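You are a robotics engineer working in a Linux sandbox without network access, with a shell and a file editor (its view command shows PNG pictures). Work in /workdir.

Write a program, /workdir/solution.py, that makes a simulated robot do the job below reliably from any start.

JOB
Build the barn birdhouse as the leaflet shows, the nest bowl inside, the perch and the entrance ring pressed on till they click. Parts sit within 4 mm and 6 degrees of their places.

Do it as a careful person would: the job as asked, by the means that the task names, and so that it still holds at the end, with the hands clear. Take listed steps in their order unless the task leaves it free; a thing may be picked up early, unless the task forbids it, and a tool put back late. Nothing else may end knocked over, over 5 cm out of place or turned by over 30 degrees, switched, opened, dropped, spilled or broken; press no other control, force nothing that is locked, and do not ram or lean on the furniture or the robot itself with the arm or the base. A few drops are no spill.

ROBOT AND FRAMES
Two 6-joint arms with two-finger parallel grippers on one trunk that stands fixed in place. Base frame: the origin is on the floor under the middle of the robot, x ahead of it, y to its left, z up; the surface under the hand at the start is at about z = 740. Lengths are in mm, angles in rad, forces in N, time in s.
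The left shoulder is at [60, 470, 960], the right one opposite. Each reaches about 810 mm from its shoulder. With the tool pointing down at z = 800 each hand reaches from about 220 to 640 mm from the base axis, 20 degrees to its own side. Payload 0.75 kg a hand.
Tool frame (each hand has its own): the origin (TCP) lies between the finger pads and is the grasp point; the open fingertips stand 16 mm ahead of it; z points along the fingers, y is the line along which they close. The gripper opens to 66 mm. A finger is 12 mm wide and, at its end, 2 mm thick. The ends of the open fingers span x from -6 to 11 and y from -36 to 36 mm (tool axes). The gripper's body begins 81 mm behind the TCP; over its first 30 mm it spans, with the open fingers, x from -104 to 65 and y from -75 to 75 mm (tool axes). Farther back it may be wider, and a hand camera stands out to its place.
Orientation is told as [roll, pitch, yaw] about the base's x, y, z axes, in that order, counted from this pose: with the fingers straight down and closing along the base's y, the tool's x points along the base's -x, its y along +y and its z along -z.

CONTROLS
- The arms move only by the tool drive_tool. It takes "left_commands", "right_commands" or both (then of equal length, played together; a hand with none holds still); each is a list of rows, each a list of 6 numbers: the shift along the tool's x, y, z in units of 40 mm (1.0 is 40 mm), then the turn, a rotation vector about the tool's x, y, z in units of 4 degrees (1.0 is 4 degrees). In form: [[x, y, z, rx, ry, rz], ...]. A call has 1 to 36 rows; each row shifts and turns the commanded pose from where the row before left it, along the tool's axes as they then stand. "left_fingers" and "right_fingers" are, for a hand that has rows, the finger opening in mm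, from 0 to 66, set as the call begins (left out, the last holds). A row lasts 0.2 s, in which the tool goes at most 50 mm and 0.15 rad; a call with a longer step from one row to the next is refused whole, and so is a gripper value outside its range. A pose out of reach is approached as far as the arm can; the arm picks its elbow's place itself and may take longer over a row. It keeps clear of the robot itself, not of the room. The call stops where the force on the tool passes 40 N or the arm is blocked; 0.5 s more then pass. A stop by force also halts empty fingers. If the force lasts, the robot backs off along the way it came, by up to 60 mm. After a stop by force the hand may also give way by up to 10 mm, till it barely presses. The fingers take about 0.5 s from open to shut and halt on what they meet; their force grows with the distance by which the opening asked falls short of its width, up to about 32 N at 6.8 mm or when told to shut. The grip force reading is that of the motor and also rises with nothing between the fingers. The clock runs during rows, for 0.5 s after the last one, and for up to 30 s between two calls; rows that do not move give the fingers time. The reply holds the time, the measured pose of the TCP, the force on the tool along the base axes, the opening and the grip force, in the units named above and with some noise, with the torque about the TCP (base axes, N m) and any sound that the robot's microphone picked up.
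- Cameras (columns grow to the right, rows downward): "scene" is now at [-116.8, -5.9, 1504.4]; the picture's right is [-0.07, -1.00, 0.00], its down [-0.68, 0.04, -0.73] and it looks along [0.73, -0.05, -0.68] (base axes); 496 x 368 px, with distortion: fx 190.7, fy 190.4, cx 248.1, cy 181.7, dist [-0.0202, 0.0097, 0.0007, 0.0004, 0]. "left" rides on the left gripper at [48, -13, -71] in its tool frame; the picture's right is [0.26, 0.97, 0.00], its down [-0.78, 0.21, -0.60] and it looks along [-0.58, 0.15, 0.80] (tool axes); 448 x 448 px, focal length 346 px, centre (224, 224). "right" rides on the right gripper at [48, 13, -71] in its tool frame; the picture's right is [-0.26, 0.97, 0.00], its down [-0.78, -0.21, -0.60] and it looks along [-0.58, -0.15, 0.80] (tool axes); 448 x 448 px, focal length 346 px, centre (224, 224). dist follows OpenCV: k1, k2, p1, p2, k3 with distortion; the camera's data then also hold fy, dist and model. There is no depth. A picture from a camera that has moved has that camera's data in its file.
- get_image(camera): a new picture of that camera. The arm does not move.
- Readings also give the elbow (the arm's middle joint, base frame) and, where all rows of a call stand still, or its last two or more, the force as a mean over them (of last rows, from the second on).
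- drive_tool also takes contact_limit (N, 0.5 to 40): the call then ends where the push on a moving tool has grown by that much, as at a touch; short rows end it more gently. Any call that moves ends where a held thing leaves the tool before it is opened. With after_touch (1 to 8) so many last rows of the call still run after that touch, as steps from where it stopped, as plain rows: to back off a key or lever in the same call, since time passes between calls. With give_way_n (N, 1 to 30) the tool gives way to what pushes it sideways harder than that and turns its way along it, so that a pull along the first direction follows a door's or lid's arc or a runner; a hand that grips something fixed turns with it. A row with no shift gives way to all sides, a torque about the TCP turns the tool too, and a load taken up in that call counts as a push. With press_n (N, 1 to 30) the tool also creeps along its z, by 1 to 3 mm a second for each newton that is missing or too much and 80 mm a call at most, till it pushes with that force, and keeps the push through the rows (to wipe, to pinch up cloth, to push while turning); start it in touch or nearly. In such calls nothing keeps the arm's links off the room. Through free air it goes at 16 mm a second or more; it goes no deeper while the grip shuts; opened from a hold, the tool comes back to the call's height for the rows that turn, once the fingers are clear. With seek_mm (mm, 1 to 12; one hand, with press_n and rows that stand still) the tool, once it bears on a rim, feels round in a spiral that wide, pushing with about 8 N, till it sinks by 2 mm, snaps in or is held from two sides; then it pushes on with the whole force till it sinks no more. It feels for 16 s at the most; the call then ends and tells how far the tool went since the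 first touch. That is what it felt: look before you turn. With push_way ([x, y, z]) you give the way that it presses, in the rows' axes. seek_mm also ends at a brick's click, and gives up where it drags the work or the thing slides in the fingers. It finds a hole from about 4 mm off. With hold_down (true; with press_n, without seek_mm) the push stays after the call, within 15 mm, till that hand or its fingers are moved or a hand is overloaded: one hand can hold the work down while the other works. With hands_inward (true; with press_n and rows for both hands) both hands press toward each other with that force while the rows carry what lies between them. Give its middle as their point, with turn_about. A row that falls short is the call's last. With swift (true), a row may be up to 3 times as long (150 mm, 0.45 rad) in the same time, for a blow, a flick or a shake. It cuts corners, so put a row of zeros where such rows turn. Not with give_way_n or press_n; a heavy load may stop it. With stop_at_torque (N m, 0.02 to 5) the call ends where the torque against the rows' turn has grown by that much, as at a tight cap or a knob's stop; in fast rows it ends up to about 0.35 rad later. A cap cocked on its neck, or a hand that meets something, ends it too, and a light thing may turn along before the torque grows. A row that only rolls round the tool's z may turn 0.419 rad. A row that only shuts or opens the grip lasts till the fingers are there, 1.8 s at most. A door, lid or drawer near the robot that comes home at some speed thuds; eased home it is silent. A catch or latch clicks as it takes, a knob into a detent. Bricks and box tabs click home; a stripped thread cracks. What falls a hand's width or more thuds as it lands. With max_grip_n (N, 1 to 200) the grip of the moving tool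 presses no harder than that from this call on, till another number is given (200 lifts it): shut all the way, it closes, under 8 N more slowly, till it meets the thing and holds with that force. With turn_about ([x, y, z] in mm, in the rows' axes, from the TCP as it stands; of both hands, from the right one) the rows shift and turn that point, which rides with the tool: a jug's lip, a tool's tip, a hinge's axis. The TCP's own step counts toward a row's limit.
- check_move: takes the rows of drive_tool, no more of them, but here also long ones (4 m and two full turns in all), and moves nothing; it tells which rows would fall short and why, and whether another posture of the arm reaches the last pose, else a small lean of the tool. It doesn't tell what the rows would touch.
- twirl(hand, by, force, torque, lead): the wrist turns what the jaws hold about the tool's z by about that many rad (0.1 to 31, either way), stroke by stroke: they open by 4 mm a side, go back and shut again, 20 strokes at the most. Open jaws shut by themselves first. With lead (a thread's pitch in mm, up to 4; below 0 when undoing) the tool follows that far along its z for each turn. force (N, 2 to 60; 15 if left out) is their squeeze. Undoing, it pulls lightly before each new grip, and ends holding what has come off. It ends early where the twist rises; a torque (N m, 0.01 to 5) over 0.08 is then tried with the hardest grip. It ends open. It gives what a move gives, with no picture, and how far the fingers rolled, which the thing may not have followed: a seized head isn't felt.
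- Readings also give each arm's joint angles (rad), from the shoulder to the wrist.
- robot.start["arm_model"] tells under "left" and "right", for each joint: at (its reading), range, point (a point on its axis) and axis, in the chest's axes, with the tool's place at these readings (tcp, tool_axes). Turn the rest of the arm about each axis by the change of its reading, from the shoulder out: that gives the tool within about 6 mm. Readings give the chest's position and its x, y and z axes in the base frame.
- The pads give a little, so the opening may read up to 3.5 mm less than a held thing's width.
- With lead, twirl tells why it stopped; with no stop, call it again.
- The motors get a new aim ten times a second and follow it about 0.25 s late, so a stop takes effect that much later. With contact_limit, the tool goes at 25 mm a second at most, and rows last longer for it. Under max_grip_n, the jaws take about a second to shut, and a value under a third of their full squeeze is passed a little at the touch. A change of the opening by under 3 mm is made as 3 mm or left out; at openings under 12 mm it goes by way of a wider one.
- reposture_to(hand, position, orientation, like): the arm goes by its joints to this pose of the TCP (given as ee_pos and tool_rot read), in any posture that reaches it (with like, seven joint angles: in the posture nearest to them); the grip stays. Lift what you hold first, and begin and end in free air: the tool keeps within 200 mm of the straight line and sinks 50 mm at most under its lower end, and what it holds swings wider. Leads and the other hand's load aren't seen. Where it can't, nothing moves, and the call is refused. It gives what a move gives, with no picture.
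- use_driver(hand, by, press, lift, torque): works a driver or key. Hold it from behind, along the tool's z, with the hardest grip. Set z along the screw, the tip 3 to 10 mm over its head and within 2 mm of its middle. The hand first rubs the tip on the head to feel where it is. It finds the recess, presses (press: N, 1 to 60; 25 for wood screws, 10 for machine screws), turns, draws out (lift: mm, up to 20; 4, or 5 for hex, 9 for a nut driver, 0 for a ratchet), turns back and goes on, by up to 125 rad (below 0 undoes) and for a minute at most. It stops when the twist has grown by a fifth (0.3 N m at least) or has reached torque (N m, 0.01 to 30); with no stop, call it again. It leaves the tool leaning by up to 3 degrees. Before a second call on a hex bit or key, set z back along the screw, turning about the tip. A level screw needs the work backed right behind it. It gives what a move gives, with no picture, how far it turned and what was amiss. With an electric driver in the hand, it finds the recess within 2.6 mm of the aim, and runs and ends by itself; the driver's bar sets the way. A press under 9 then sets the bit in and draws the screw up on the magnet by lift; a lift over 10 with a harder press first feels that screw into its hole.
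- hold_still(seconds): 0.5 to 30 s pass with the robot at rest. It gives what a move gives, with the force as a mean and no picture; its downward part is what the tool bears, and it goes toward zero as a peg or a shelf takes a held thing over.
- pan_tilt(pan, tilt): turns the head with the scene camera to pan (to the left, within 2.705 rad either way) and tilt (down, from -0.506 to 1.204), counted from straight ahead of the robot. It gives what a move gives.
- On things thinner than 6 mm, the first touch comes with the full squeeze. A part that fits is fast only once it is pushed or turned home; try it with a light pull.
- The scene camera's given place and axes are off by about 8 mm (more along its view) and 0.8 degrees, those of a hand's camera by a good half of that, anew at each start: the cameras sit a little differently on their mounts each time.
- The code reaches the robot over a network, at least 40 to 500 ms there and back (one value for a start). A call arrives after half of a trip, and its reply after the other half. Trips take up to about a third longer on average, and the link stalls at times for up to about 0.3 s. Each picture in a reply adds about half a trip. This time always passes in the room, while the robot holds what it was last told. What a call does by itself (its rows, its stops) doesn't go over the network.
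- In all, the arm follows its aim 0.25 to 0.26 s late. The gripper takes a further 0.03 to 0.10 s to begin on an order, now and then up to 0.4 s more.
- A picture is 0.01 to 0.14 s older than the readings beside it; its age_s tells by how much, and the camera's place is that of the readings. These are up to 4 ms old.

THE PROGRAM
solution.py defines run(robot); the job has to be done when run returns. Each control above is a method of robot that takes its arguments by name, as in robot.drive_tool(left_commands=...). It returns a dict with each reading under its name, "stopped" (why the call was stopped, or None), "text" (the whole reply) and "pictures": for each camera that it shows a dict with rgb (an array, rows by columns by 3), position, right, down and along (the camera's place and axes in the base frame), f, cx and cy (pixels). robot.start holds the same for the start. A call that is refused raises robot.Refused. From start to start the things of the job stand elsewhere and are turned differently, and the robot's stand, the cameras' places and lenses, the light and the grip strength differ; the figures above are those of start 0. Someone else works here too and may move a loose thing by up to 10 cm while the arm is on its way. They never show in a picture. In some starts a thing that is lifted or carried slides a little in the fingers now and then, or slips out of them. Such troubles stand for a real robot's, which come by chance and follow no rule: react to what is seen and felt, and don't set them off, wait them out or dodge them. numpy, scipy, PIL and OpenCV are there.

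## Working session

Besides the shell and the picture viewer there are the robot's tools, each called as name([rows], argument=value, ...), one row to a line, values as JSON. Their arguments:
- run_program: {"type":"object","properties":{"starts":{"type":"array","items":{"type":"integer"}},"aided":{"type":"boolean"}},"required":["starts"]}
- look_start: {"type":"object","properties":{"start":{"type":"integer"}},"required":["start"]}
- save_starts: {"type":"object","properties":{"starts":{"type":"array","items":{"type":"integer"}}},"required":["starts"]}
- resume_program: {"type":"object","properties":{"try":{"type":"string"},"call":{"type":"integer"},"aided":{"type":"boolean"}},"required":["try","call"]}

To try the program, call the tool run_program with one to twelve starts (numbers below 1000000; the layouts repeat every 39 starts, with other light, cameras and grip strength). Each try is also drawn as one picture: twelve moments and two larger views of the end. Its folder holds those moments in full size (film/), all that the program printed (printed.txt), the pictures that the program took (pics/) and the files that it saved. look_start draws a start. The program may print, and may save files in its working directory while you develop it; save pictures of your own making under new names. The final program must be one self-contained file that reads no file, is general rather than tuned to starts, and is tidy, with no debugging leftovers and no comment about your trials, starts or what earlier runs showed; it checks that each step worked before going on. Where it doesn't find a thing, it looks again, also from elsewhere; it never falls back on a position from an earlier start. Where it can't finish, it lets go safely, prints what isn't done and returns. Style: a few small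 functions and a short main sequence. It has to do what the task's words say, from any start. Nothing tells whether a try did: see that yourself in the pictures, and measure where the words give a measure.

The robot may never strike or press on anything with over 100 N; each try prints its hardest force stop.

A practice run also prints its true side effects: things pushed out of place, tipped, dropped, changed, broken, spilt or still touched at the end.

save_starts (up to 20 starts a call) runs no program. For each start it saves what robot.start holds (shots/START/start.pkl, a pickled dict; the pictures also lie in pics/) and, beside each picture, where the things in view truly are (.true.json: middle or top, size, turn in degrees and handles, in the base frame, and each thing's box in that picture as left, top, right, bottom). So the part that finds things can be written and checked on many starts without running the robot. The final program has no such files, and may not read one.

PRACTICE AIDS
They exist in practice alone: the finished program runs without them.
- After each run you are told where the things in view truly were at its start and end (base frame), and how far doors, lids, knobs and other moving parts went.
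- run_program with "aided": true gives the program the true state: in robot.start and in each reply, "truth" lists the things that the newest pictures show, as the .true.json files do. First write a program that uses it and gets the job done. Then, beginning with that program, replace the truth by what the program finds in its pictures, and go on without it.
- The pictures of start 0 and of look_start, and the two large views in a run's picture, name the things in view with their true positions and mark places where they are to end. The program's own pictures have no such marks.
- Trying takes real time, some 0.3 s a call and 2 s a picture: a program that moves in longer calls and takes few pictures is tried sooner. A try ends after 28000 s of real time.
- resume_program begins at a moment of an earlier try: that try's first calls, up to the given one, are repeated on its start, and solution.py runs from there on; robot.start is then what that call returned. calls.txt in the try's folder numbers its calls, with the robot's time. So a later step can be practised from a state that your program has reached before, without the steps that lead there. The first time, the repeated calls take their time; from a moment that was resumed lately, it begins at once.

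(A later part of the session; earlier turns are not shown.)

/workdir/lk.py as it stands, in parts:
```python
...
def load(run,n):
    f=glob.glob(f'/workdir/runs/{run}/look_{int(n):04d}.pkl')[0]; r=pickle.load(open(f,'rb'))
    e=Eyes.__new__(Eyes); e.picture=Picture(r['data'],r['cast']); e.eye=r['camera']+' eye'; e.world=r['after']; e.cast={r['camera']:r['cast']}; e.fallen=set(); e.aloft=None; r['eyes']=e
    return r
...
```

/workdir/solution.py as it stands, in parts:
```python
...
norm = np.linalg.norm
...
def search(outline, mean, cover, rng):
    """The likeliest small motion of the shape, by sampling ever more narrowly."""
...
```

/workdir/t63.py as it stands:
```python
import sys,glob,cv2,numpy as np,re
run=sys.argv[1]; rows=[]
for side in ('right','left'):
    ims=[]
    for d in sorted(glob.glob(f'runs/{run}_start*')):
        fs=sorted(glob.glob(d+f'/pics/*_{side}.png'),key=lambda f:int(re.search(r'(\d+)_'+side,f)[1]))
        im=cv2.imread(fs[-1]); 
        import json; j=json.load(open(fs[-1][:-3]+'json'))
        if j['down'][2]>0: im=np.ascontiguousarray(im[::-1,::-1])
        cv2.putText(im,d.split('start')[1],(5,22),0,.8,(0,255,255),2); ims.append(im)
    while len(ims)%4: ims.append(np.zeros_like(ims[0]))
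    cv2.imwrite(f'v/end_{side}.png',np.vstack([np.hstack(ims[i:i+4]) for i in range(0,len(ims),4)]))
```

run_program(starts=[482,483,484,485,486,487,488,489,490,491,492,493])

```text
start 482: the program ran to its end; ended at 1657 s after 716 calls; force stops 0; side effects: none; picture: runs/065_start482/film.png
truly, at the start (base frame, mm): birdhouse floor middle [597.0, -29.0, 759.0], turned 178.0 degrees; nest bowl middle [392.0, -149.0, 763.0], turned 136.0 degrees; front gable middle [625.0, 210.0, 820.0], turned -90.0 degrees; flower gable middle [630.0, 355.0, 820.0], turned -90.0 degrees; window wall middle [530.0, 352.0, 804.0], turned -90.0 degrees; roof panel middle [630.0, -225.0, 783.0], turned -180.0 degrees; window wall middle [530.0, 208.0, 804.0], turned -90.0 degrees; roof panel middle [560.0, -225.0, 783.0], turned -180.0 degrees; ridge beam middle [297.0, 290.0, 747.0], turned 176.0 degrees; wooden cupola middle [386.0, 373.0, 763.0], turned -104.0 degrees; rooster vane middle [475.0, -172.0, 772.0], turned -90.0 degrees; entrance ring middle [361.0, -303.0, 752.0], turned 1.0 degrees; wooden perch middle [459.0, -316.0, 752.0], turned 2.0 degrees; birdhouse project board middle [500.0, 30.0, 749.0], turned -90.0 degrees
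truly, at the end (base frame, mm): birdhouse floor middle [403.0, -4.0, 759.0], turned 0.0 degrees; front gable middle [404.0, -53.0, 833.0], turned 0.0 degrees; flower gable middle [403.0, 60.0, 833.0], turned 0.0 degrees; roof panel middle [360.0, 5.0, 890.0], turned -180.0 degrees; window wall middle [349.0, 5.0, 817.0], turned -90.0 degrees; roof panel middle [446.0, 6.0, 890.0], turned 0.0 degrees; ridge beam middle [403.0, 6.0, 910.0], turned 0.0 degrees; wooden cupola middle [404.0, 6.0, 936.0], turned 1.0 degrees; cupola roof middle [404.0, 6.0, 958.0], turned 1.0 degrees; rooster vane middle [405.0, 7.0, 984.0], turned 1.0 degrees
far wall: the far wall is not where it was
The birdhouse is built.

start 483: the program ran to its end; ended at 1926 s after 921 calls; force stops 0; side effects: none; picture: runs/065_start483/film.png
truly, at the start (base frame, mm): birdhouse floor middle [521.0, -92.0, 759.0], turned -94.0 degrees; nest bowl middle [390.0, -230.0, 763.0], turned -90.0 degrees; front gable middle [625.0, 110.0, 820.0], turned -90.0 degrees; flower gable middle [630.0, 255.0, 820.0], turned -90.0 degrees; window wall middle [530.0, 252.0, 804.0], turned -90.0 degrees; roof panel middle [630.0, -325.0, 783.0], turned -174.0 degrees; window wall middle [530.0, 108.0, 804.0], turned -90.0 degrees; roof panel middle [560.0, -325.0, 783.0], turned -174.0 degrees; ridge beam middle [382.0, 73.0, 765.0], turned 124.0 degrees; wooden cupola middle [420.0, 346.0, 761.0], turned 55.0 degrees; cupola roof middle [377.0, 182.0, 758.0], turned -96.0 degrees; rooster vane middle [475.0, -272.0, 772.0], turned -90.0 degrees; entrance ring middle [379.0, -299.0, 752.0], turned -166.0 degrees; wooden perch middle [588.0, -441.0, 752.0], turned -139.0 degrees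; birdhouse project board middle [500.0, -70.0, 749.0], turned -90.0 degrees
truly, at the end (base frame, mm): birdhouse floor middle [390.0, 2.0, 759.0], turned 1.0 degrees; front gable middle [391.0, -47.0, 833.0], turned 1.0 degrees; flower gable middle [389.0, 66.0, 833.0], turned 1.0 degrees; roof panel middle [347.0, 11.0, 890.0], turned -179.0 degrees; window wall middle [336.0, 11.0, 817.0], turned -89.0 degrees; roof panel middle [433.0, 13.0, 890.0], turned 1.0 degrees; ridge beam middle [390.0, 14.0, 910.0], turned 1.0 degrees; wooden cupola middle [390.0, 14.0, 936.0], turned 92.0 degrees; cupola roof middle [390.0, 14.0, 958.0], turned 2.0 degrees; rooster vane middle [391.0, 14.0, 984.0], turned 2.0 degrees
floor: the beam is not where it was
first panel: the first panel does not go in
cupola: the cupola is not where it was
The birdhouse is built.

start 484: the program ran to its end; ended at 1258 s after 598 calls; force stops 0; side effects: none; picture: runs/065_start484/film.png
truly, at the start (base frame, mm): birdhouse floor middle [420.0, -20.0, 759.0], turned -90.0 degrees; nest bowl middle [585.0, 37.0, 763.0], turned -97.0 degrees; front gable middle [575.0, 160.0, 820.0], turned -90.0 degrees; flower gable middle [580.0, 305.0, 820.0], turned -90.0 degrees; window wall middle [480.0, 302.0, 804.0], turned -90.0 degrees; roof panel middle [580.0, -275.0, 783.0], turned -161.0 degrees; window wall middle [480.0, 158.0, 804.0], turned -90.0 degrees; roof panel middle [510.0, -275.0, 783.0], turned -161.0 degrees; ridge beam middle [446.0, 162.0, 765.0], turned -174.0 degrees; wooden cupola middle [312.0, 325.0, 763.0], turned 14.0 degrees; cupola roof middle [303.0, 222.0, 758.0], turned -147.0 degrees; rooster vane middle [425.0, -222.0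, 772.0], turned -90.0 degrees; entrance ring middle [353.0, -296.0, 752.0], turned 144.0 degrees; wooden perch middle [341.0, -385.0, 752.0], turned -173.0 degrees; birdhouse project board middle [450.0, -20.0, 749.0], turned -90.0 degrees
truly, at the end (base frame, mm): birdhouse floor middle [356.0, 4.0, 759.0], turned 0.0 degrees; front gable middle [357.0, -44.0, 833.0], turned 0.0 degrees; flower gable middle [356.0, 69.0, 833.0], turned 0.0 degrees; roof panel middle [313.0, 14.0, 890.0], turned -180.0 degrees; window wall middle [302.0, 14.0, 817.0], turned -90.0 degrees; roof panel middle [400.0, 15.0, 890.0], turned 0.0 degrees; ridge beam middle [357.0, 16.0, 910.0], turned -180.0 degrees; wooden cupola middle [357.0, 16.0, 936.0], turned 90.0 degrees; cupola roof middle [357.0, 16.0, 958.0], turned 0.0 degrees; rooster vane middle [358.0, 16.0, 984.0], turned 0.0 degrees
The birdhouse is built.

start 485: the program ran to its end; ended at 1342 s after 647 calls; force stops 0; side effects: none; picture: runs/065_start485/film.png
truly, at the start (base frame, mm): birdhouse floor middle [492.0, -18.0, 759.0], turned 70.0 degrees; nest bowl middle [340.0, -130.0, 763.0], turned -90.0 degrees; front gable middle [575.0, 210.0, 820.0], turned -90.0 degrees; flower gable middle [580.0, 355.0, 820.0], turned -90.0 degrees; window wall middle [480.0, 352.0, 804.0], turned -90.0 degrees; roof panel middle [580.0, -225.0, 783.0], turned -178.0 degrees; window wall middle [480.0, 208.0, 804.0], turned -90.0 degrees; roof panel middle [510.0, -225.0, 783.0], turned -178.0 degrees; ridge beam middle [390.0, 280.0, 765.0], turned 0.0 degrees; wooden cupola middle [353.0, 335.0, 763.0], turned -90.0 degrees; cupola roof middle [302.0, 40.0, 758.0], turned 58.0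 degrees; rooster vane middle [425.0, -172.0, 772.0], turned -90.0 degrees; entrance ring middle [306.0, -239.0, 752.0], turned 41.0 degrees; wooden perch middle [469.0, -359.0, 752.0], turned 45.0 degrees; birdhouse project board middle [450.0, 30.0, 749.0], turned -90.0 degrees
truly, at the end (base frame, mm): birdhouse floor middle [355.0, 6.0, 759.0], turned 1.0 degrees; front gable middle [356.0, -43.0, 833.0], turned 1.0 degrees; flower gable middle [354.0, 70.0, 833.0], turned 1.0 degrees; roof panel middle [312.0, 15.0, 890.0], turned -179.0 degrees; window wall middle [301.0, 15.0, 817.0], turned -89.0 degrees; roof panel middle [398.0, 16.0, 890.0], turned 1.0 degrees; ridge beam middle [355.0, 16.0, 910.0], turned -179.0 degrees; wooden cupola middle [356.0, 16.0, 936.0], turned 1.0 degrees; cupola roof middle [356.0, 16.0, 958.0], turned 1.0 degrees; rooster vane middle [358.0, 16.0, 984.0], turned 1.0 degrees
The birdhouse is built.

start 486: the program ran to its end; ended at 1406 s after 705 calls; force stops 0; side effects: none; picture: runs/065_start486/film.png
truly, at the start (base frame, mm): birdhouse floor middle [404.0, -129.0, 759.0], turned 89.0 degrees; nest bowl middle [561.0, -225.0, 763.0], turned 56.0 degrees; front gable middle [574.0, 50.0, 820.0], turned -90.0 degrees; flower gable middle [579.0, 195.0, 820.0], turned -90.0 degrees; window wall middle [479.0, 192.0, 804.0], turned -90.0 degrees; roof panel middle [578.0, -385.0, 783.0], turned -159.0 degrees; window wall middle [478.0, 48.0, 804.0], turned -90.0 degrees; roof panel middle [508.0, -385.0, 783.0], turned -159.0 degrees; ridge beam middle [426.0, 93.0, 765.0], turned 17.0 degrees; wooden cupola middle [534.0, 257.0, 763.0], turned -119.0 degrees; cupola roof middle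 [627.0, 142.0, 757.0], turned 33.0 degrees; rooster vane middle [423.0, -331.0, 772.0], turned -90.0 degrees; entrance ring middle [271.0, -184.0, 751.0], turned -80.0 degrees; wooden perch middle [461.0, -439.0, 752.0], turned 28.0 degrees; birdhouse project board middle [448.0, -130.0, 749.0], turned -90.0 degrees
truly, at the end (base frame, mm): birdhouse floor middle [350.0, -7.0, 759.0], turned 0.0 degrees; front gable middle [351.0, -55.0, 833.0], turned 0.0 degrees; flower gable middle [350.0, 57.0, 833.0], turned 0.0 degrees; roof panel middle [307.0, 3.0, 890.0], turned -180.0 degrees; window wall middle [297.0, 3.0, 817.0], turned -90.0 degrees; roof panel middle [393.0, 4.0, 890.0], turned 0.0 degrees; ridge beam middle [350.0, 4.0, 910.0], turned 0.0 degrees; wooden cupola middle [350.0, 4.0, 936.0], turned 91.0 degrees; cupola roof middle [350.0, 5.0, 958.0], turned 2.0 degrees; rooster vane middle [351.0, 5.0, 984.0], turned 2.0 degrees
perch: the perch is not where it was
perch: the perch is not where it was
perch: the perch is not where it was
The birdhouse is built.

start 487: the program ran to its end; ended at 1284 s after 634 calls; force stops 0; side effects: none; picture: runs/065_start487/film.png
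truly, at the start (base frame, mm): birdhouse floor middle [486.0, -89.0, 759.0], turned 179.0 degrees; nest bowl middle [370.0, -241.0, 763.0], turned 21.0 degrees; front gable middle [575.0, 110.0, 820.0], turned -90.0 degrees; flower gable middle [580.0, 255.0, 820.0], turned -90.0 degrees; window wall middle [480.0, 252.0, 804.0], turned -90.0 degrees; roof panel middle [580.0, -325.0, 783.0], turned -175.0 degrees; window wall middle [480.0, 108.0, 804.0], turned -90.0 degrees; roof panel middle [510.0, -325.0, 783.0], turned -175.0 degrees; ridge beam middle [430.0, 136.0, 765.0], turned -16.0 degrees; wooden cupola middle [384.0, 276.0, 763.0], turned -147.0 degrees; cupola roof middle [316.0, -120.0, 758.0], turned -178.0 degrees; rooster vane middle [425.0, -272.0, 772.0], turned -90.0 degrees; entrance ring middle [271.0, -368.0, 750.0], turned 13.0 degrees; wooden perch middle [484.0, -437.0, 752.0], turned -161.0 degrees; birdhouse project board middle [450.0, -70.0, 749.0], turned -90.0 degrees; birdhouse leaflet middle [747.0, -164.0, 873.0], turned -88.0 degrees
truly, at the end (base frame, mm): birdhouse floor middle [354.0, 7.0, 759.0], turned 0.0 degrees; front gable middle [355.0, -42.0, 833.0], turned 0.0 degrees; flower gable middle [354.0, 71.0, 833.0], turned 0.0 degrees; roof panel middle [311.0, 17.0, 890.0], turned -180.0 degrees; window wall middle [300.0, 16.0, 817.0], turned -90.0 degrees; roof panel middle [398.0, 17.0, 890.0], turned 1.0 degrees; ridge beam middle [354.0, 15.0, 910.0], turned -179.0 degrees; wooden cupola middle [354.0, 15.0, 936.0], turned 1.0 degrees; cupola roof middle [354.0, 16.0, 958.0], turned -179.0 degrees; rooster vane middle [355.0, 16.0, 984.0], turned 1.0 degrees
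The birdhouse is built.

start 488: the program ran to its end; ended at 1504 s after 634 calls; force stops 0; side effects: none; picture: runs/065_start488/film.png
truly, at the start (base frame, mm): birdhouse floor middle [544.0, 14.0, 759.0], turned -91.0 degrees; nest bowl middle [390.0, -130.0, 763.0], turned -90.0 degrees; front gable middle [625.0, 210.0, 820.0], turned -90.0 degrees; flower gable middle [630.0, 355.0, 820.0], turned -90.0 degrees; window wall middle [530.0, 352.0, 804.0], turned -90.0 degrees; roof panel middle [630.0, -225.0, 783.0], turned -174.0 degrees; window wall middle [530.0, 208.0, 804.0], turned -90.0 degrees; roof panel middle [560.0, -225.0, 783.0], turned -174.0 degrees; ridge beam middle [377.0, 171.0, 765.0], turned -87.0 degrees; wooden cupola middle [479.0, 394.0, 763.0], turned 178.0 degrees; cupola roof middle [383.0, 281.0, 758.0], turned 85.0 degrees; rooster vane middle [475.0, -171.0, 772.0], turned -90.0 degrees; entrance ring middle [358.0, -319.0, 752.0], turned -35.0 degrees; wooden perch middle [475.0, -375.0, 751.0], turned -17.0 degrees; birdhouse project board middle [500.0, 30.0, 749.0], turned -90.0 degrees
truly, at the end (base frame, mm): birdhouse floor middle [395.0, 2.0, 759.0], turned -1.0 degrees; front gable middle [394.0, -47.0, 833.0], turned -1.0 degrees; flower gable middle [396.0, 66.0, 833.0], turned -1.0 degrees; roof panel middle [352.0, 13.0, 890.0], turned 179.0 degrees; window wall middle [341.0, 13.0, 817.0], turned -91.0 degrees; roof panel middle [438.0, 11.0, 890.0], turned -1.0 degrees; ridge beam middle [395.0, 11.0, 910.0], turned 179.0 degrees; wooden cupola middle [396.0, 12.0, 936.0], turned -1.0 degrees; cupola roof middle [396.0, 12.0, 958.0], turned 178.0 degrees; rooster vane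 middle [397.0, 12.0, 984.0], turned -1.0 degrees
The birdhouse is built.

start 489: the program ran to its end; ended at 1601 s after 826 calls; force stops 0; side effects: none; picture: runs/065_start489/film.png
truly, at the start (base frame, mm): birdhouse floor middle [562.0, -175.0, 759.0], turned -108.0 degrees; nest bowl middle [457.0, -7.0, 763.0], turned 94.0 degrees; front gable middle [625.0, 60.0, 820.0], turned -90.0 degrees; flower gable middle [630.0, 205.0, 820.0], turned -90.0 degrees; window wall middle [530.0, 202.0, 804.0], turned -90.0 degrees; roof panel middle [630.0, -375.0, 783.0], turned -179.0 degrees; window wall middle [530.0, 58.0, 804.0], turned -90.0 degrees; roof panel middle [560.0, -375.0, 783.0], turned -179.0 degrees; ridge beam middle [297.0, 140.0, 747.0], turned -177.0 degrees; wooden cupola middle [578.0, 294.0, 761.0], turned -3.0 degrees; cupola roof middle [322.0, 17.0, 757.0], turned -27.0 degrees; rooster vane middle [475.0, -322.0, 772.0], turned -90.0 degrees; entrance ring middle [422.0, -370.0, 752.0], turned -94.0 degrees; wooden perch middle [511.0, -492.0, 752.0], turned 169.0 degrees; birdhouse project board middle [500.0, -120.0, 749.0], turned -90.0 degrees; gift tray middle [715.0, 645.0, 772.0], turned -90.0 degrees
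truly, at the end (base frame, mm): birdhouse floor middle [390.0, 1.0, 759.0], turned -3.0 degrees; front gable middle [388.0, -48.0, 833.0], turned -3.0 degrees; flower gable middle [393.0, 65.0, 833.0], turned -3.0 degrees; roof panel middle [347.0, 13.0, 890.0], turned 177.0 degrees; window wall middle [336.0, 14.0, 817.0], turned -93.0 degrees; roof panel middle [434.0, 8.0, 890.0], turned -3.0 degrees; ridge beam middle [391.0, 10.0, 910.0], turned 177.0 degrees; wooden cupola middle [391.0, 10.0, 936.0], turned -92.0 degrees; cupola roof middle [391.0, 10.0, 958.0], turned 0.0 degrees; rooster vane middle [392.0, 10.0, 984.0], turned 1.0 degrees
floor: the fingers missed the hat
cupola: the cupola is not where it was
The birdhouse is built.

start 490: the program ran to its end; ended at 1397 s after 641 calls; force stops 0; side effects: none; picture: runs/065_start490/film.png
truly, at the start (base frame, mm): birdhouse floor middle [564.0, -114.0, 759.0], turned 42.0 degrees; nest bowl middle [387.0, -129.0, 763.0], turned 20.0 degrees; front gable middle [625.0, 110.0, 820.0], turned -90.0 degrees; flower gable middle [630.0, 255.0, 820.0], turned -90.0 degrees; window wall middle [530.0, 252.0, 804.0], turned -90.0 degrees; roof panel middle [630.0, -325.0, 783.0], turned -177.0 degrees; window wall middle [530.0, 108.0, 804.0], turned -90.0 degrees; roof panel middle [560.0, -325.0, 783.0], turned -177.0 degrees; ridge beam middle [445.0, 112.0, 765.0], turned 2.0 degrees; wooden cupola middle [447.0, 255.0, 763.0], turned -25.0 degrees; cupola roof middle [489.0, 169.0, 758.0], turned 93.0 degrees; rooster vane middle [475.0, -272.0, 772.0], turned -90.0 degrees; entrance ring middle [418.0, -317.0, 752.0], turned -176.0 degrees; wooden perch middle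 [526.0, -365.0, 752.0], turned -35.0 degrees; birdhouse project board middle [500.0, -70.0, 749.0], turned -90.0 degrees
truly, at the end (base frame, mm): birdhouse floor middle [388.0, 5.0, 759.0], turned 2.0 degrees; front gable middle [390.0, -44.0, 833.0], turned 2.0 degrees; flower gable middle [385.0, 69.0, 833.0], turned 2.0 degrees; roof panel middle [344.0, 13.0, 890.0], turned -178.0 degrees; window wall middle [333.0, 13.0, 817.0], turned -88.0 degrees; roof panel middle [431.0, 16.0, 890.0], turned 2.0 degrees; ridge beam middle [388.0, 16.0, 910.0], turned 2.0 degrees; wooden cupola middle [388.0, 16.0, 936.0], turned 2.0 degrees; cupola roof middle [388.0, 16.0, 958.0], turned -178.0 degrees; rooster vane middle [389.0, 17.0, 984.0], turned 2.0 degrees
first panel: the first panel does not go in
The birdhouse is built.

start 491: the program ran to its end; ended at 1308 s after 654 calls; force stops 0; side effects: none; picture: runs/065_start491/film.png
truly, at the start (base frame, mm): birdhouse floor middle [571.0, 43.0, 759.0], turned -80.0 degrees; nest bowl middle [408.0, -149.0, 763.0], turned 77.0 degrees; front gable middle [625.0, 210.0, 820.0], turned -90.0 degrees; flower gable middle [630.0, 355.0, 820.0], turned -90.0 degrees; window wall middle [530.0, 352.0, 804.0], turned -90.0 degrees; roof panel middle [630.0, -225.0, 783.0], turned -173.0 degrees; window wall middle [530.0, 208.0, 804.0], turned -90.0 degrees; roof panel middle [560.0, -225.0, 783.0], turned -173.0 degrees; ridge beam middle [424.0, 230.0, 765.0], turned 86.0 degrees; wooden cupola middle [452.0, 384.0, 763.0], turned -121.0 degrees; cupola roof middle [372.0, 158.0, 758.0], turned 18.0 degrees; rooster vane middle [475.0, -172.0, 772.0], turned -90.0 degrees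; entrance ring middle [390.0, -220.0, 752.0], turned -90.0 degrees; wooden perch middle [383.0, -346.0, 752.0], turned -41.0 degrees; birdhouse project board middle [500.0, 30.0, 749.0], turned -90.0 degrees
truly, at the end (base frame, mm): birdhouse floor middle [401.0, -2.0, 759.0], turned 0.0 degrees; front gable middle [401.0, -50.0, 833.0], turned 0.0 degrees; flower gable middle [401.0, 63.0, 833.0], turned 0.0 degrees; roof panel middle [358.0, 9.0, 890.0], turned 180.0 degrees; window wall middle [347.0, 9.0, 817.0], turned -90.0 degrees; roof panel middle [444.0, 8.0, 890.0], turned 0.0 degrees; ridge beam middle [401.0, 10.0, 910.0], turned 0.0 degrees; wooden cupola middle [401.0, 10.0, 936.0], turned -90.0 degrees; cupola roof middle [401.0, 10.0, 958.0], turned 0.0 degrees; rooster vane middle [402.0, 11.0, 984.0], turned 1.0 degrees
The birdhouse is built.

start 492: the program ran to its end; ended at 1414 s after 643 calls; force stops 0; side effects: none; picture: runs/065_start492/film.png
truly, at the start (base frame, mm): birdhouse floor middle [420.0, 30.0, 759.0], turned -90.0 degrees; nest bowl middle [370.0, -94.0, 763.0], turned 87.0 degrees; front gable middle [575.0, 210.0, 820.0], turned -90.0 degrees; flower gable middle [580.0, 355.0, 820.0], turned -90.0 degrees; window wall middle [480.0, 352.0, 804.0], turned -90.0 degrees; roof panel middle [580.0, -225.0, 783.0], turned -160.0 degrees; window wall middle [480.0, 208.0, 804.0], turned -90.0 degrees; roof panel middle [510.0, -225.0, 783.0], turned -160.0 degrees; ridge beam middle [418.0, 214.0, 765.0], turned 165.0 degrees; wooden cupola middle [435.0, 380.0, 763.0], turned -153.0 degrees; cupola roof middle [340.0, 237.0, 758.0], turned 30.0 degrees; rooster vane middle [425.0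, -172.0, 772.0], turned -90.0 degrees; entrance ring middle [288.0, -255.0, 752.0], turned -67.0 degrees; wooden perch middle [378.0, -273.0, 752.0], turned -180.0 degrees; birdhouse project board middle [450.0, 30.0, 749.0], turned -90.0 degrees
truly, at the end (base frame, mm): birdhouse floor middle [352.0, -1.0, 759.0], turned 0.0 degrees; front gable middle [352.0, -50.0, 833.0], turned 0.0 degrees; flower gable middle [352.0, 63.0, 833.0], turned 0.0 degrees; roof panel middle [309.0, 9.0, 890.0], turned 180.0 degrees; window wall middle [299.0, 9.0, 817.0], turned -90.0 degrees; roof panel middle [395.0, 9.0, 890.0], turned 0.0 degrees; ridge beam middle [352.0, 10.0, 910.0], turned 180.0 degrees; wooden cupola middle [353.0, 10.0, 936.0], turned -90.0 degrees; cupola roof middle [353.0, 11.0, 958.0], turned -180.0 degrees; rooster vane middle [354.0, 11.0, 984.0], turned 0.0 degrees
The birdhouse is built.

start 493: the program ran to its end; ended at 1524 s after 655 calls; force stops 0; side effects: none; picture: runs/065_start493/film.png
truly, at the start (base frame, mm): birdhouse floor middle [471.0, -34.0, 759.0], turned -90.0 degrees; nest bowl middle [390.0, -180.0, 763.0], turned -90.0 degrees; front gable middle [625.0, 160.0, 820.0], turned -90.0 degrees; flower gable middle [630.0, 305.0, 820.0], turned -90.0 degrees; window wall middle [530.0, 302.0, 804.0], turned -90.0 degrees; roof panel middle [630.0, -275.0, 783.0], turned -166.0 degrees; window wall middle [530.0, 158.0, 804.0], turned -90.0 degrees; roof panel middle [560.0, -275.0, 783.0], turned -166.0 degrees; ridge beam middle [583.0, 167.0, 765.0], turned 9.0 degrees; wooden cupola middle [383.0, 318.0, 763.0], turned 8.0 degrees; cupola roof middle [347.0, 199.0, 758.0], turned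 -72.0 degrees; rooster vane middle [475.0, -221.0, 772.0], turned -90.0 degrees; entrance ring middle [420.0, -268.0, 752.0], turned -7.0 degrees; birdhouse project board middle [500.0, -20.0, 749.0], turned -90.0 degrees
truly, at the end (base frame, mm): birdhouse floor middle [402.0, -3.0, 759.0], turned -1.0 degrees; front gable middle [401.0, -51.0, 833.0], turned -1.0 degrees; flower gable middle [404.0, 61.0, 833.0], turned -1.0 degrees; roof panel middle [360.0, 8.0, 890.0], turned 179.0 degrees; window wall middle [349.0, 9.0, 817.0], turned -91.0 degrees; roof panel middle [446.0, 6.0, 890.0], turned -1.0 degrees; ridge beam middle [403.0, 8.0, 910.0], turned -1.0 degrees; wooden cupola middle [403.0, 9.0, 936.0], turned 89.0 degrees; cupola roof middle [403.0, 9.0, 958.0], turned 0.0 degrees; rooster vane middle [405.0, 9.0, 984.0], turned 0.0 degrees
The birdhouse is built.
```

```bash
cd /workdir && cp solution.py final_065.py && cp -r src src_c19 && python t63.py 065 && cat > t72.py <<'E'
import numpy as np
# x, y, yaw of floor, front, flower, panel, wall, panel, beam, cupola, hat, vane
T={482:[(403,-4,0),(404,-53,0),(403,60,0),(360,5,-180),(349,5,-90),(446,6,0),(403,6,0),(404,6,1),(404,6,1),(405,7,1)],
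483:[(390,2,1),(391,-47,1),(389,66,1),(347,11,-179),(336,11,-89),(433,13,1),(390,14,1),(390,14,92),(390,14,2),(391,14,2)],
484:[(356,4,0),(357,-44,0),(356,69,0),(313,14,-180),(302,14,-90),(400,15,0),(357,16,-180),(357,16,90),(357,16,0),(358,16,0)],
485:[(355,6,1),(356,-43,1),(354,70,1),(312,15,-179),(301,15,-89),(398,16,1),(355,16,-179),(356,16,1),(356,16,1),(358,16,1)],
486:[(350,-7,0),(351,-55,0),(350,57,0),(307,3,-180),(297,3,-90),(393,4,0),(350,4,0),(350,4,91),(350,5,2),(351,5,2)],
487:[(354,7,0),(355,-42,0),(354,71,0),(311,17,-180),(300,16,-90),(398,17,1),(354,15,-179),(354,15,1),(354,16,-179),(355,16,1)],
488:[(395,2,-1),(394,-47,-1),(396,66,-1),(352,13,179),(341,13,-91),(438,11,-1),(395,11,179),(396,12,-1),(396,12,178),(397,12,-1)],
489:[(390,1,-3),(388,-48,-3),(393,65,-3),(347,13,177),(336,14,-93),(434,8,-3),(391,10,177),(391,10,-92),(391,10,0),(392,10,1)],
490:[(388,5,2),(390,-44,2),(385,69,2),(344,13,-178),(333,13,-88),(431,16,2),(388,16,2),(388,16,2),(388,16,-178),(389,17,2)],
491:[(401,-2,0),(401,-50,0),(401,63,0),(358,9,180),(347,9,-90),(444,8,0),(401,10,0),(401,10,-90),(401,10,0),(402,11,1)],
492:[(352,-1,0),(352,-50,0),(352,63,0),(309,9,180),(299,9,-90),(395,9,0),(352,10,180),(353,10,-90),(353,11,-180),(354,11,0)],
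493:[(402,-3,-1),(401,-51,-1),(404,61,-1),(360,8,179),(349,9,-91),(446,6,-1),(403,8,-1),(403,9,89),(403,9,0),(405,9,0)]}
R=[];A=[]
for s,v in T.items():
    v=np.array(v,float); a=np.radians(v[0,2]); M=np.array([[np.cos(a),np.sin(a)],[-np.sin(a),np.cos(a)]])
    R.append((v[1:,:2]-v[0,:2])@M.T); A.append((v[1:,2]-v[0,2]+45)%90-45)
R=np.array(R); N=np.array([(0,-48.7),(0,64),(-43,10),(-54,10),(43,10),(0,10),(0,10),(0,10),(1,10)])
print(np.median(R,0).round(1).tolist())
for s,e,a in zip(T,np.linalg.norm(R-N,axis=2),A): print(s,e.max().round(1),np.abs(a).max())
E
python t72.py
```

```text
[[0.2, -49.0], [0.0, 64.0], [-43.0, 10.0], [-54.0, 10.0], [43.2, 10.0], [0.1, 11.0], [0.7, 11.0], [0.7, 11.5], [1.7, 12.0]]
482 1.4 1.0
483 2.0 1.0
484 2.2 0.0
485 2.2 0.0
486 2.0 2.0
487 2.0 1.0
488 1.0 1.0
489 1.1 4.0
490 2.0 0.0
491 3.0 1.0
492 2.2 0.0
493 2.7 1.0
```

View /workdir/v/end_right.png

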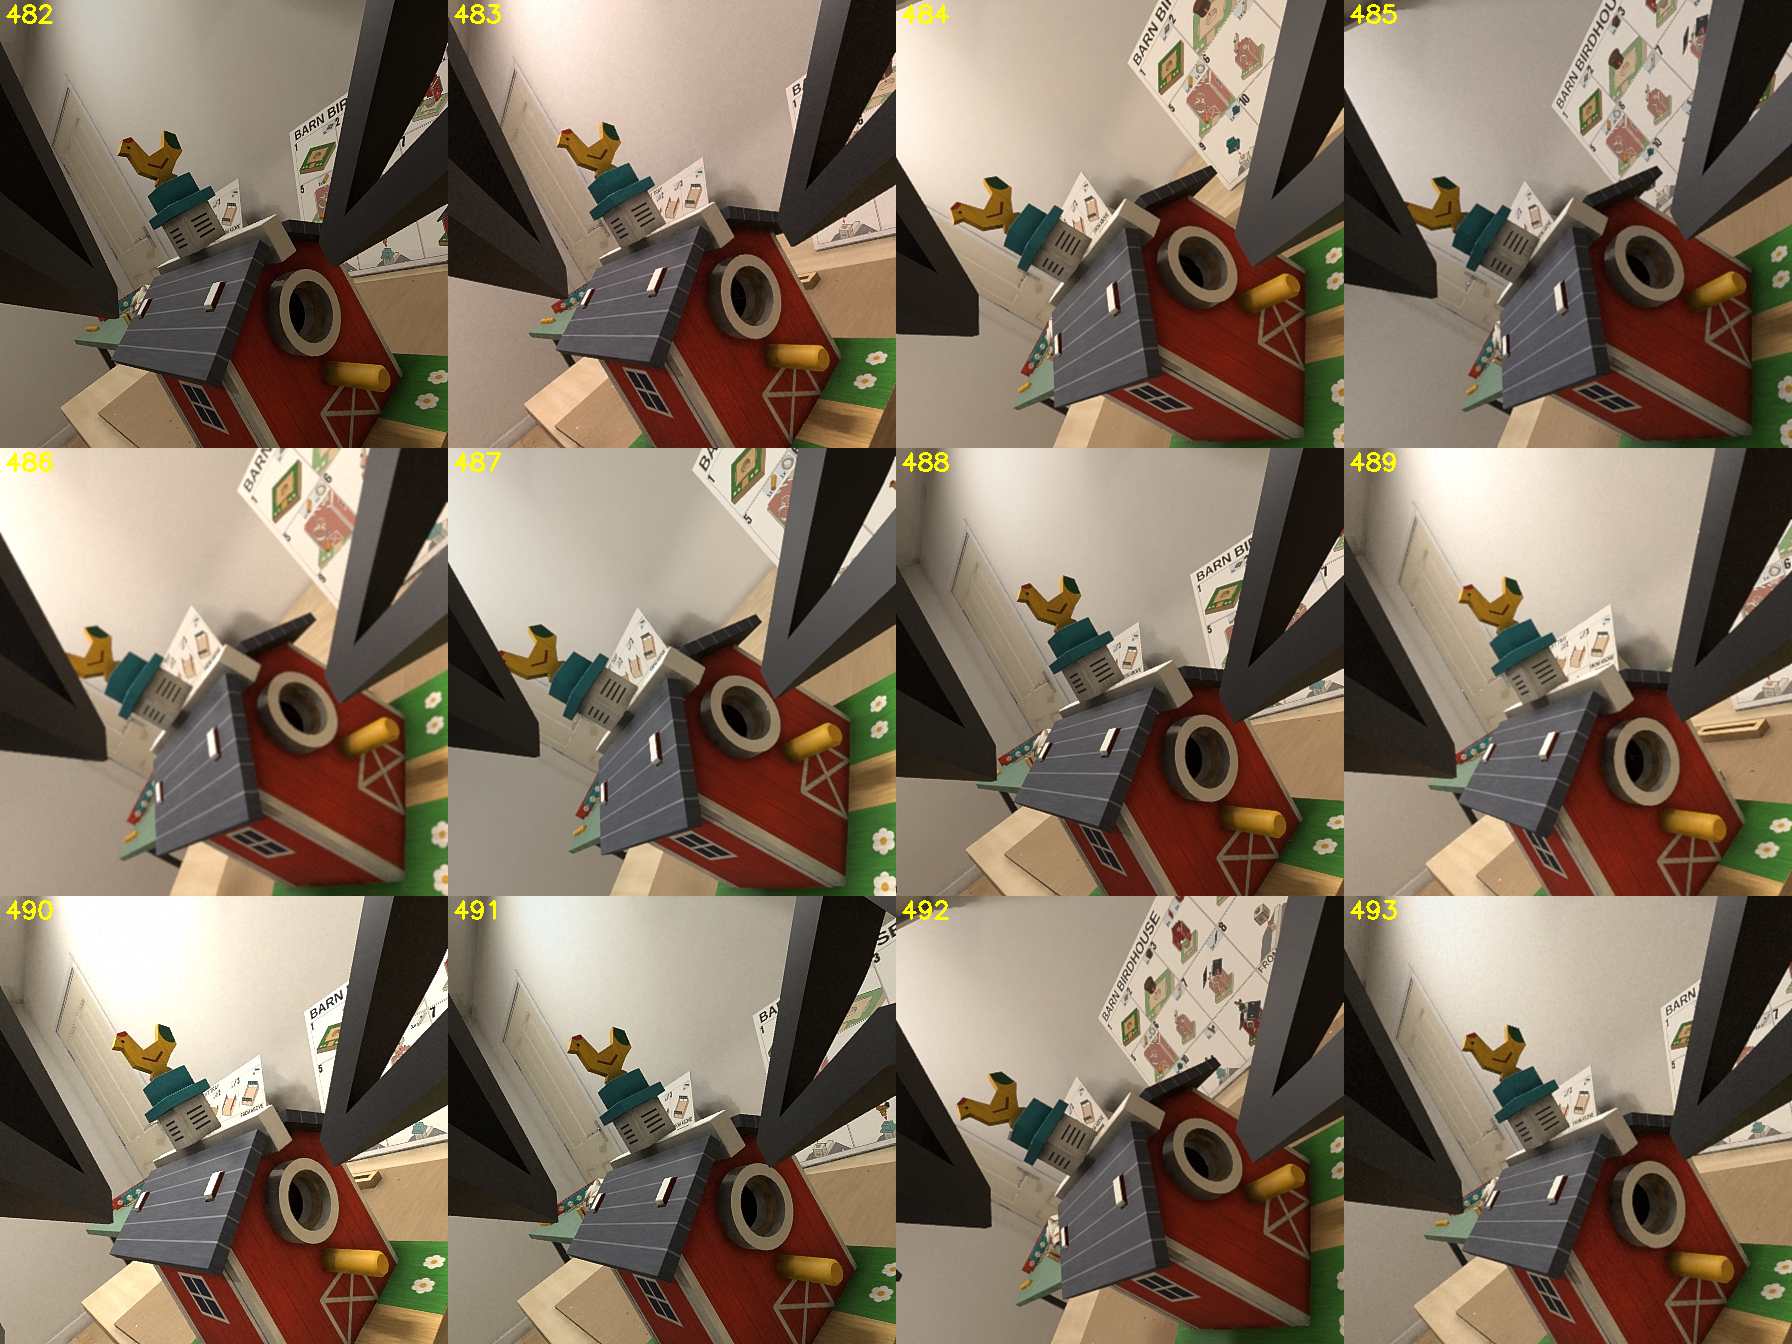

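```bash
cd /workdir && cat > t73.py <<'E'
import glob,cv2,json,re,numpy as np
from t72 import T
ims=[]
for s,v in T.items():
    fs=sorted(glob.glob(f'runs/065_start{s}/pics/*.png'),key=lambda f:int(re.search(r'pics/(\d+)_',f)[1]))
    p=np.array([v[0][0],v[0][1]+10,790.]); best=None
    for f in fs[int(len(fs)*.42):int(len(fs)*.66)]:
        j=json.load(open(f[:-3]+'json')); d=p-j['position']; z=d@j['along']
        if z<60: continue
        u,w=224+346*(d@j['right'])/z,224+346*(d@j['down'])/z
        if not(70<u<378 and 70<w<378): continue
        im=cv2.imread(f); c=im[int(w)-25:int(w)+25,int(u)-25:int(u)+25].astype(float)+1
        sc=-d[2]/np.linalg.norm(d)+.4*((c[...,2]/c[...,0]>1.3)&(c[...,2]/c[...,1]<2.3)).mean()
        if best is None or sc>best[0]: best=(sc,im)
    im=cv2.resize(np.clip((best[1]/255.)**.65*255,0,255).astype(np.uint8),(380,380)); cv2.putText(im,str(s),(5,22),0,.8,(0,255,255),2); ims.append(im)
cv2.imwrite('v/a.png',np.vstack([np.hstack(ims[i:i+4]) for i in range(0,12,4)]))
E
python t73.py >/dev/null; cmp solution.py final_065.py && cmp solution.py runs/065_start493/solution.py && echo same; tail -16 solution.py
```

```text
same
                arm.park()


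def run(robot):
    builder = Builder(robot)
    try:
        builder.survey()
        for name in PARTS:
            builder.mount(name)
        builder.return_board()
        undone = builder.review()
    except (Trouble, robot.Refused) as trouble:
        print("Stopped:", trouble)
        undone = [name for name in PARTS if name not in (builder.snapped if name in PINCHES else builder.places)]
    builder.retire()
    print("Not seen in place: " + ", ".join(undone) if undone else "The birdhouse is built.")
```

View /workdir/v/a.png

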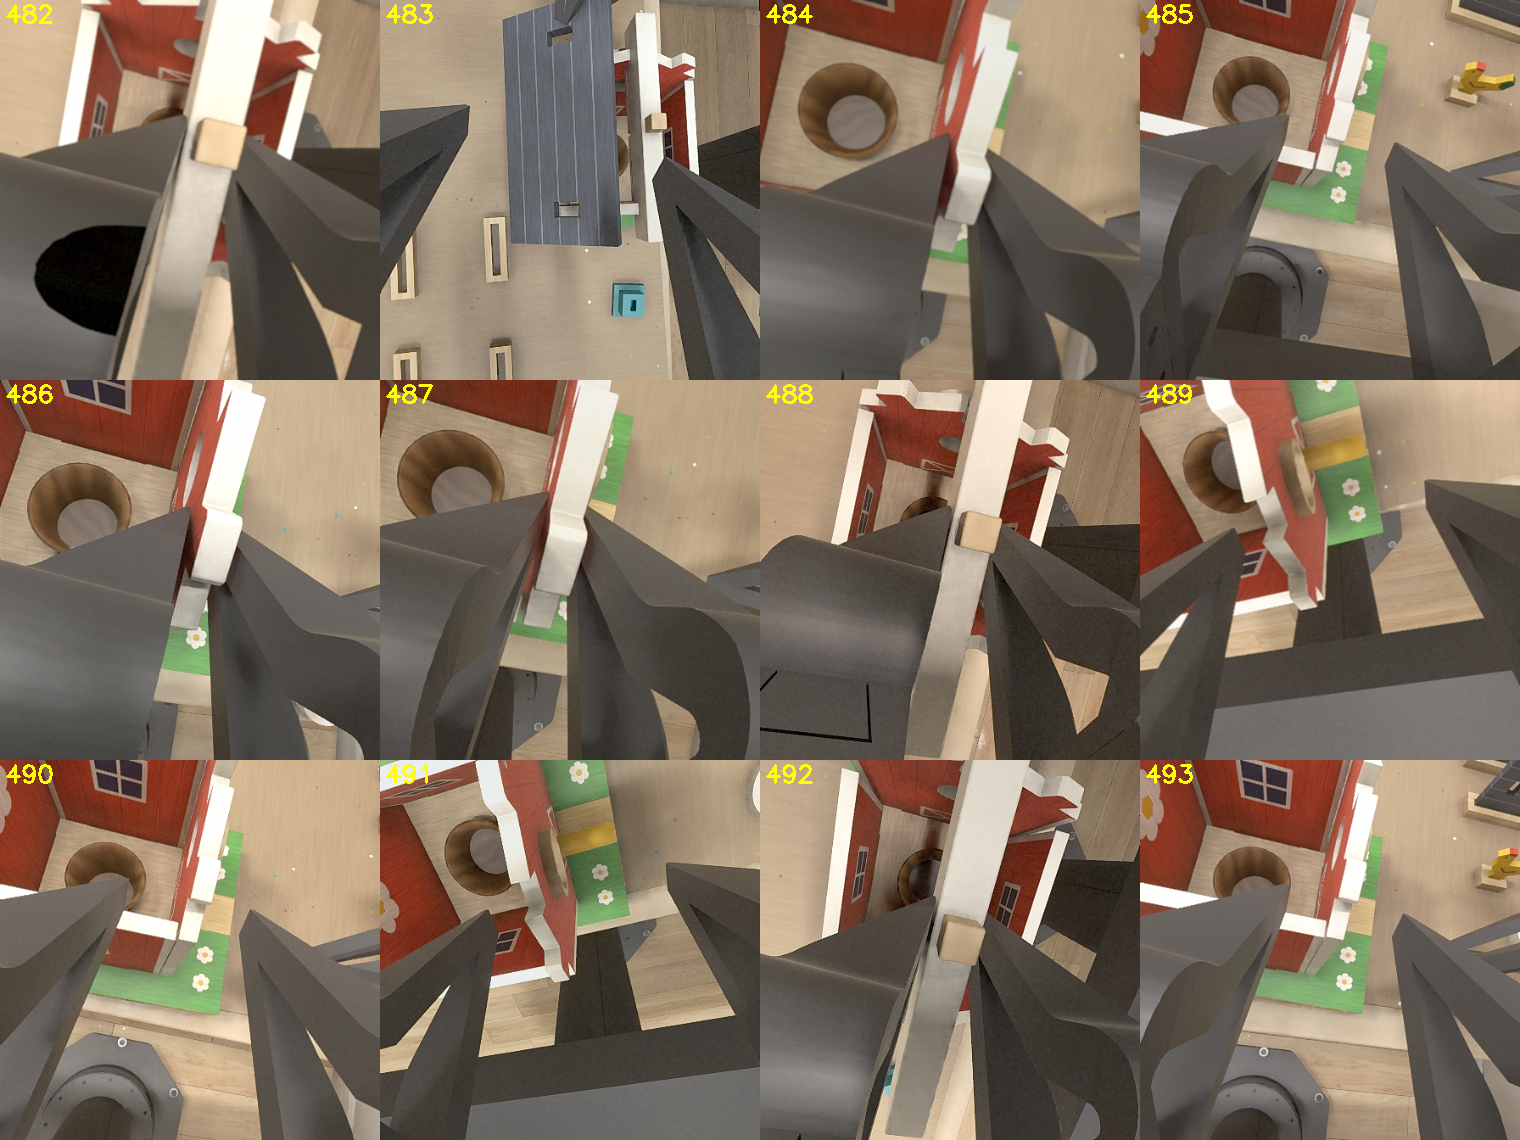

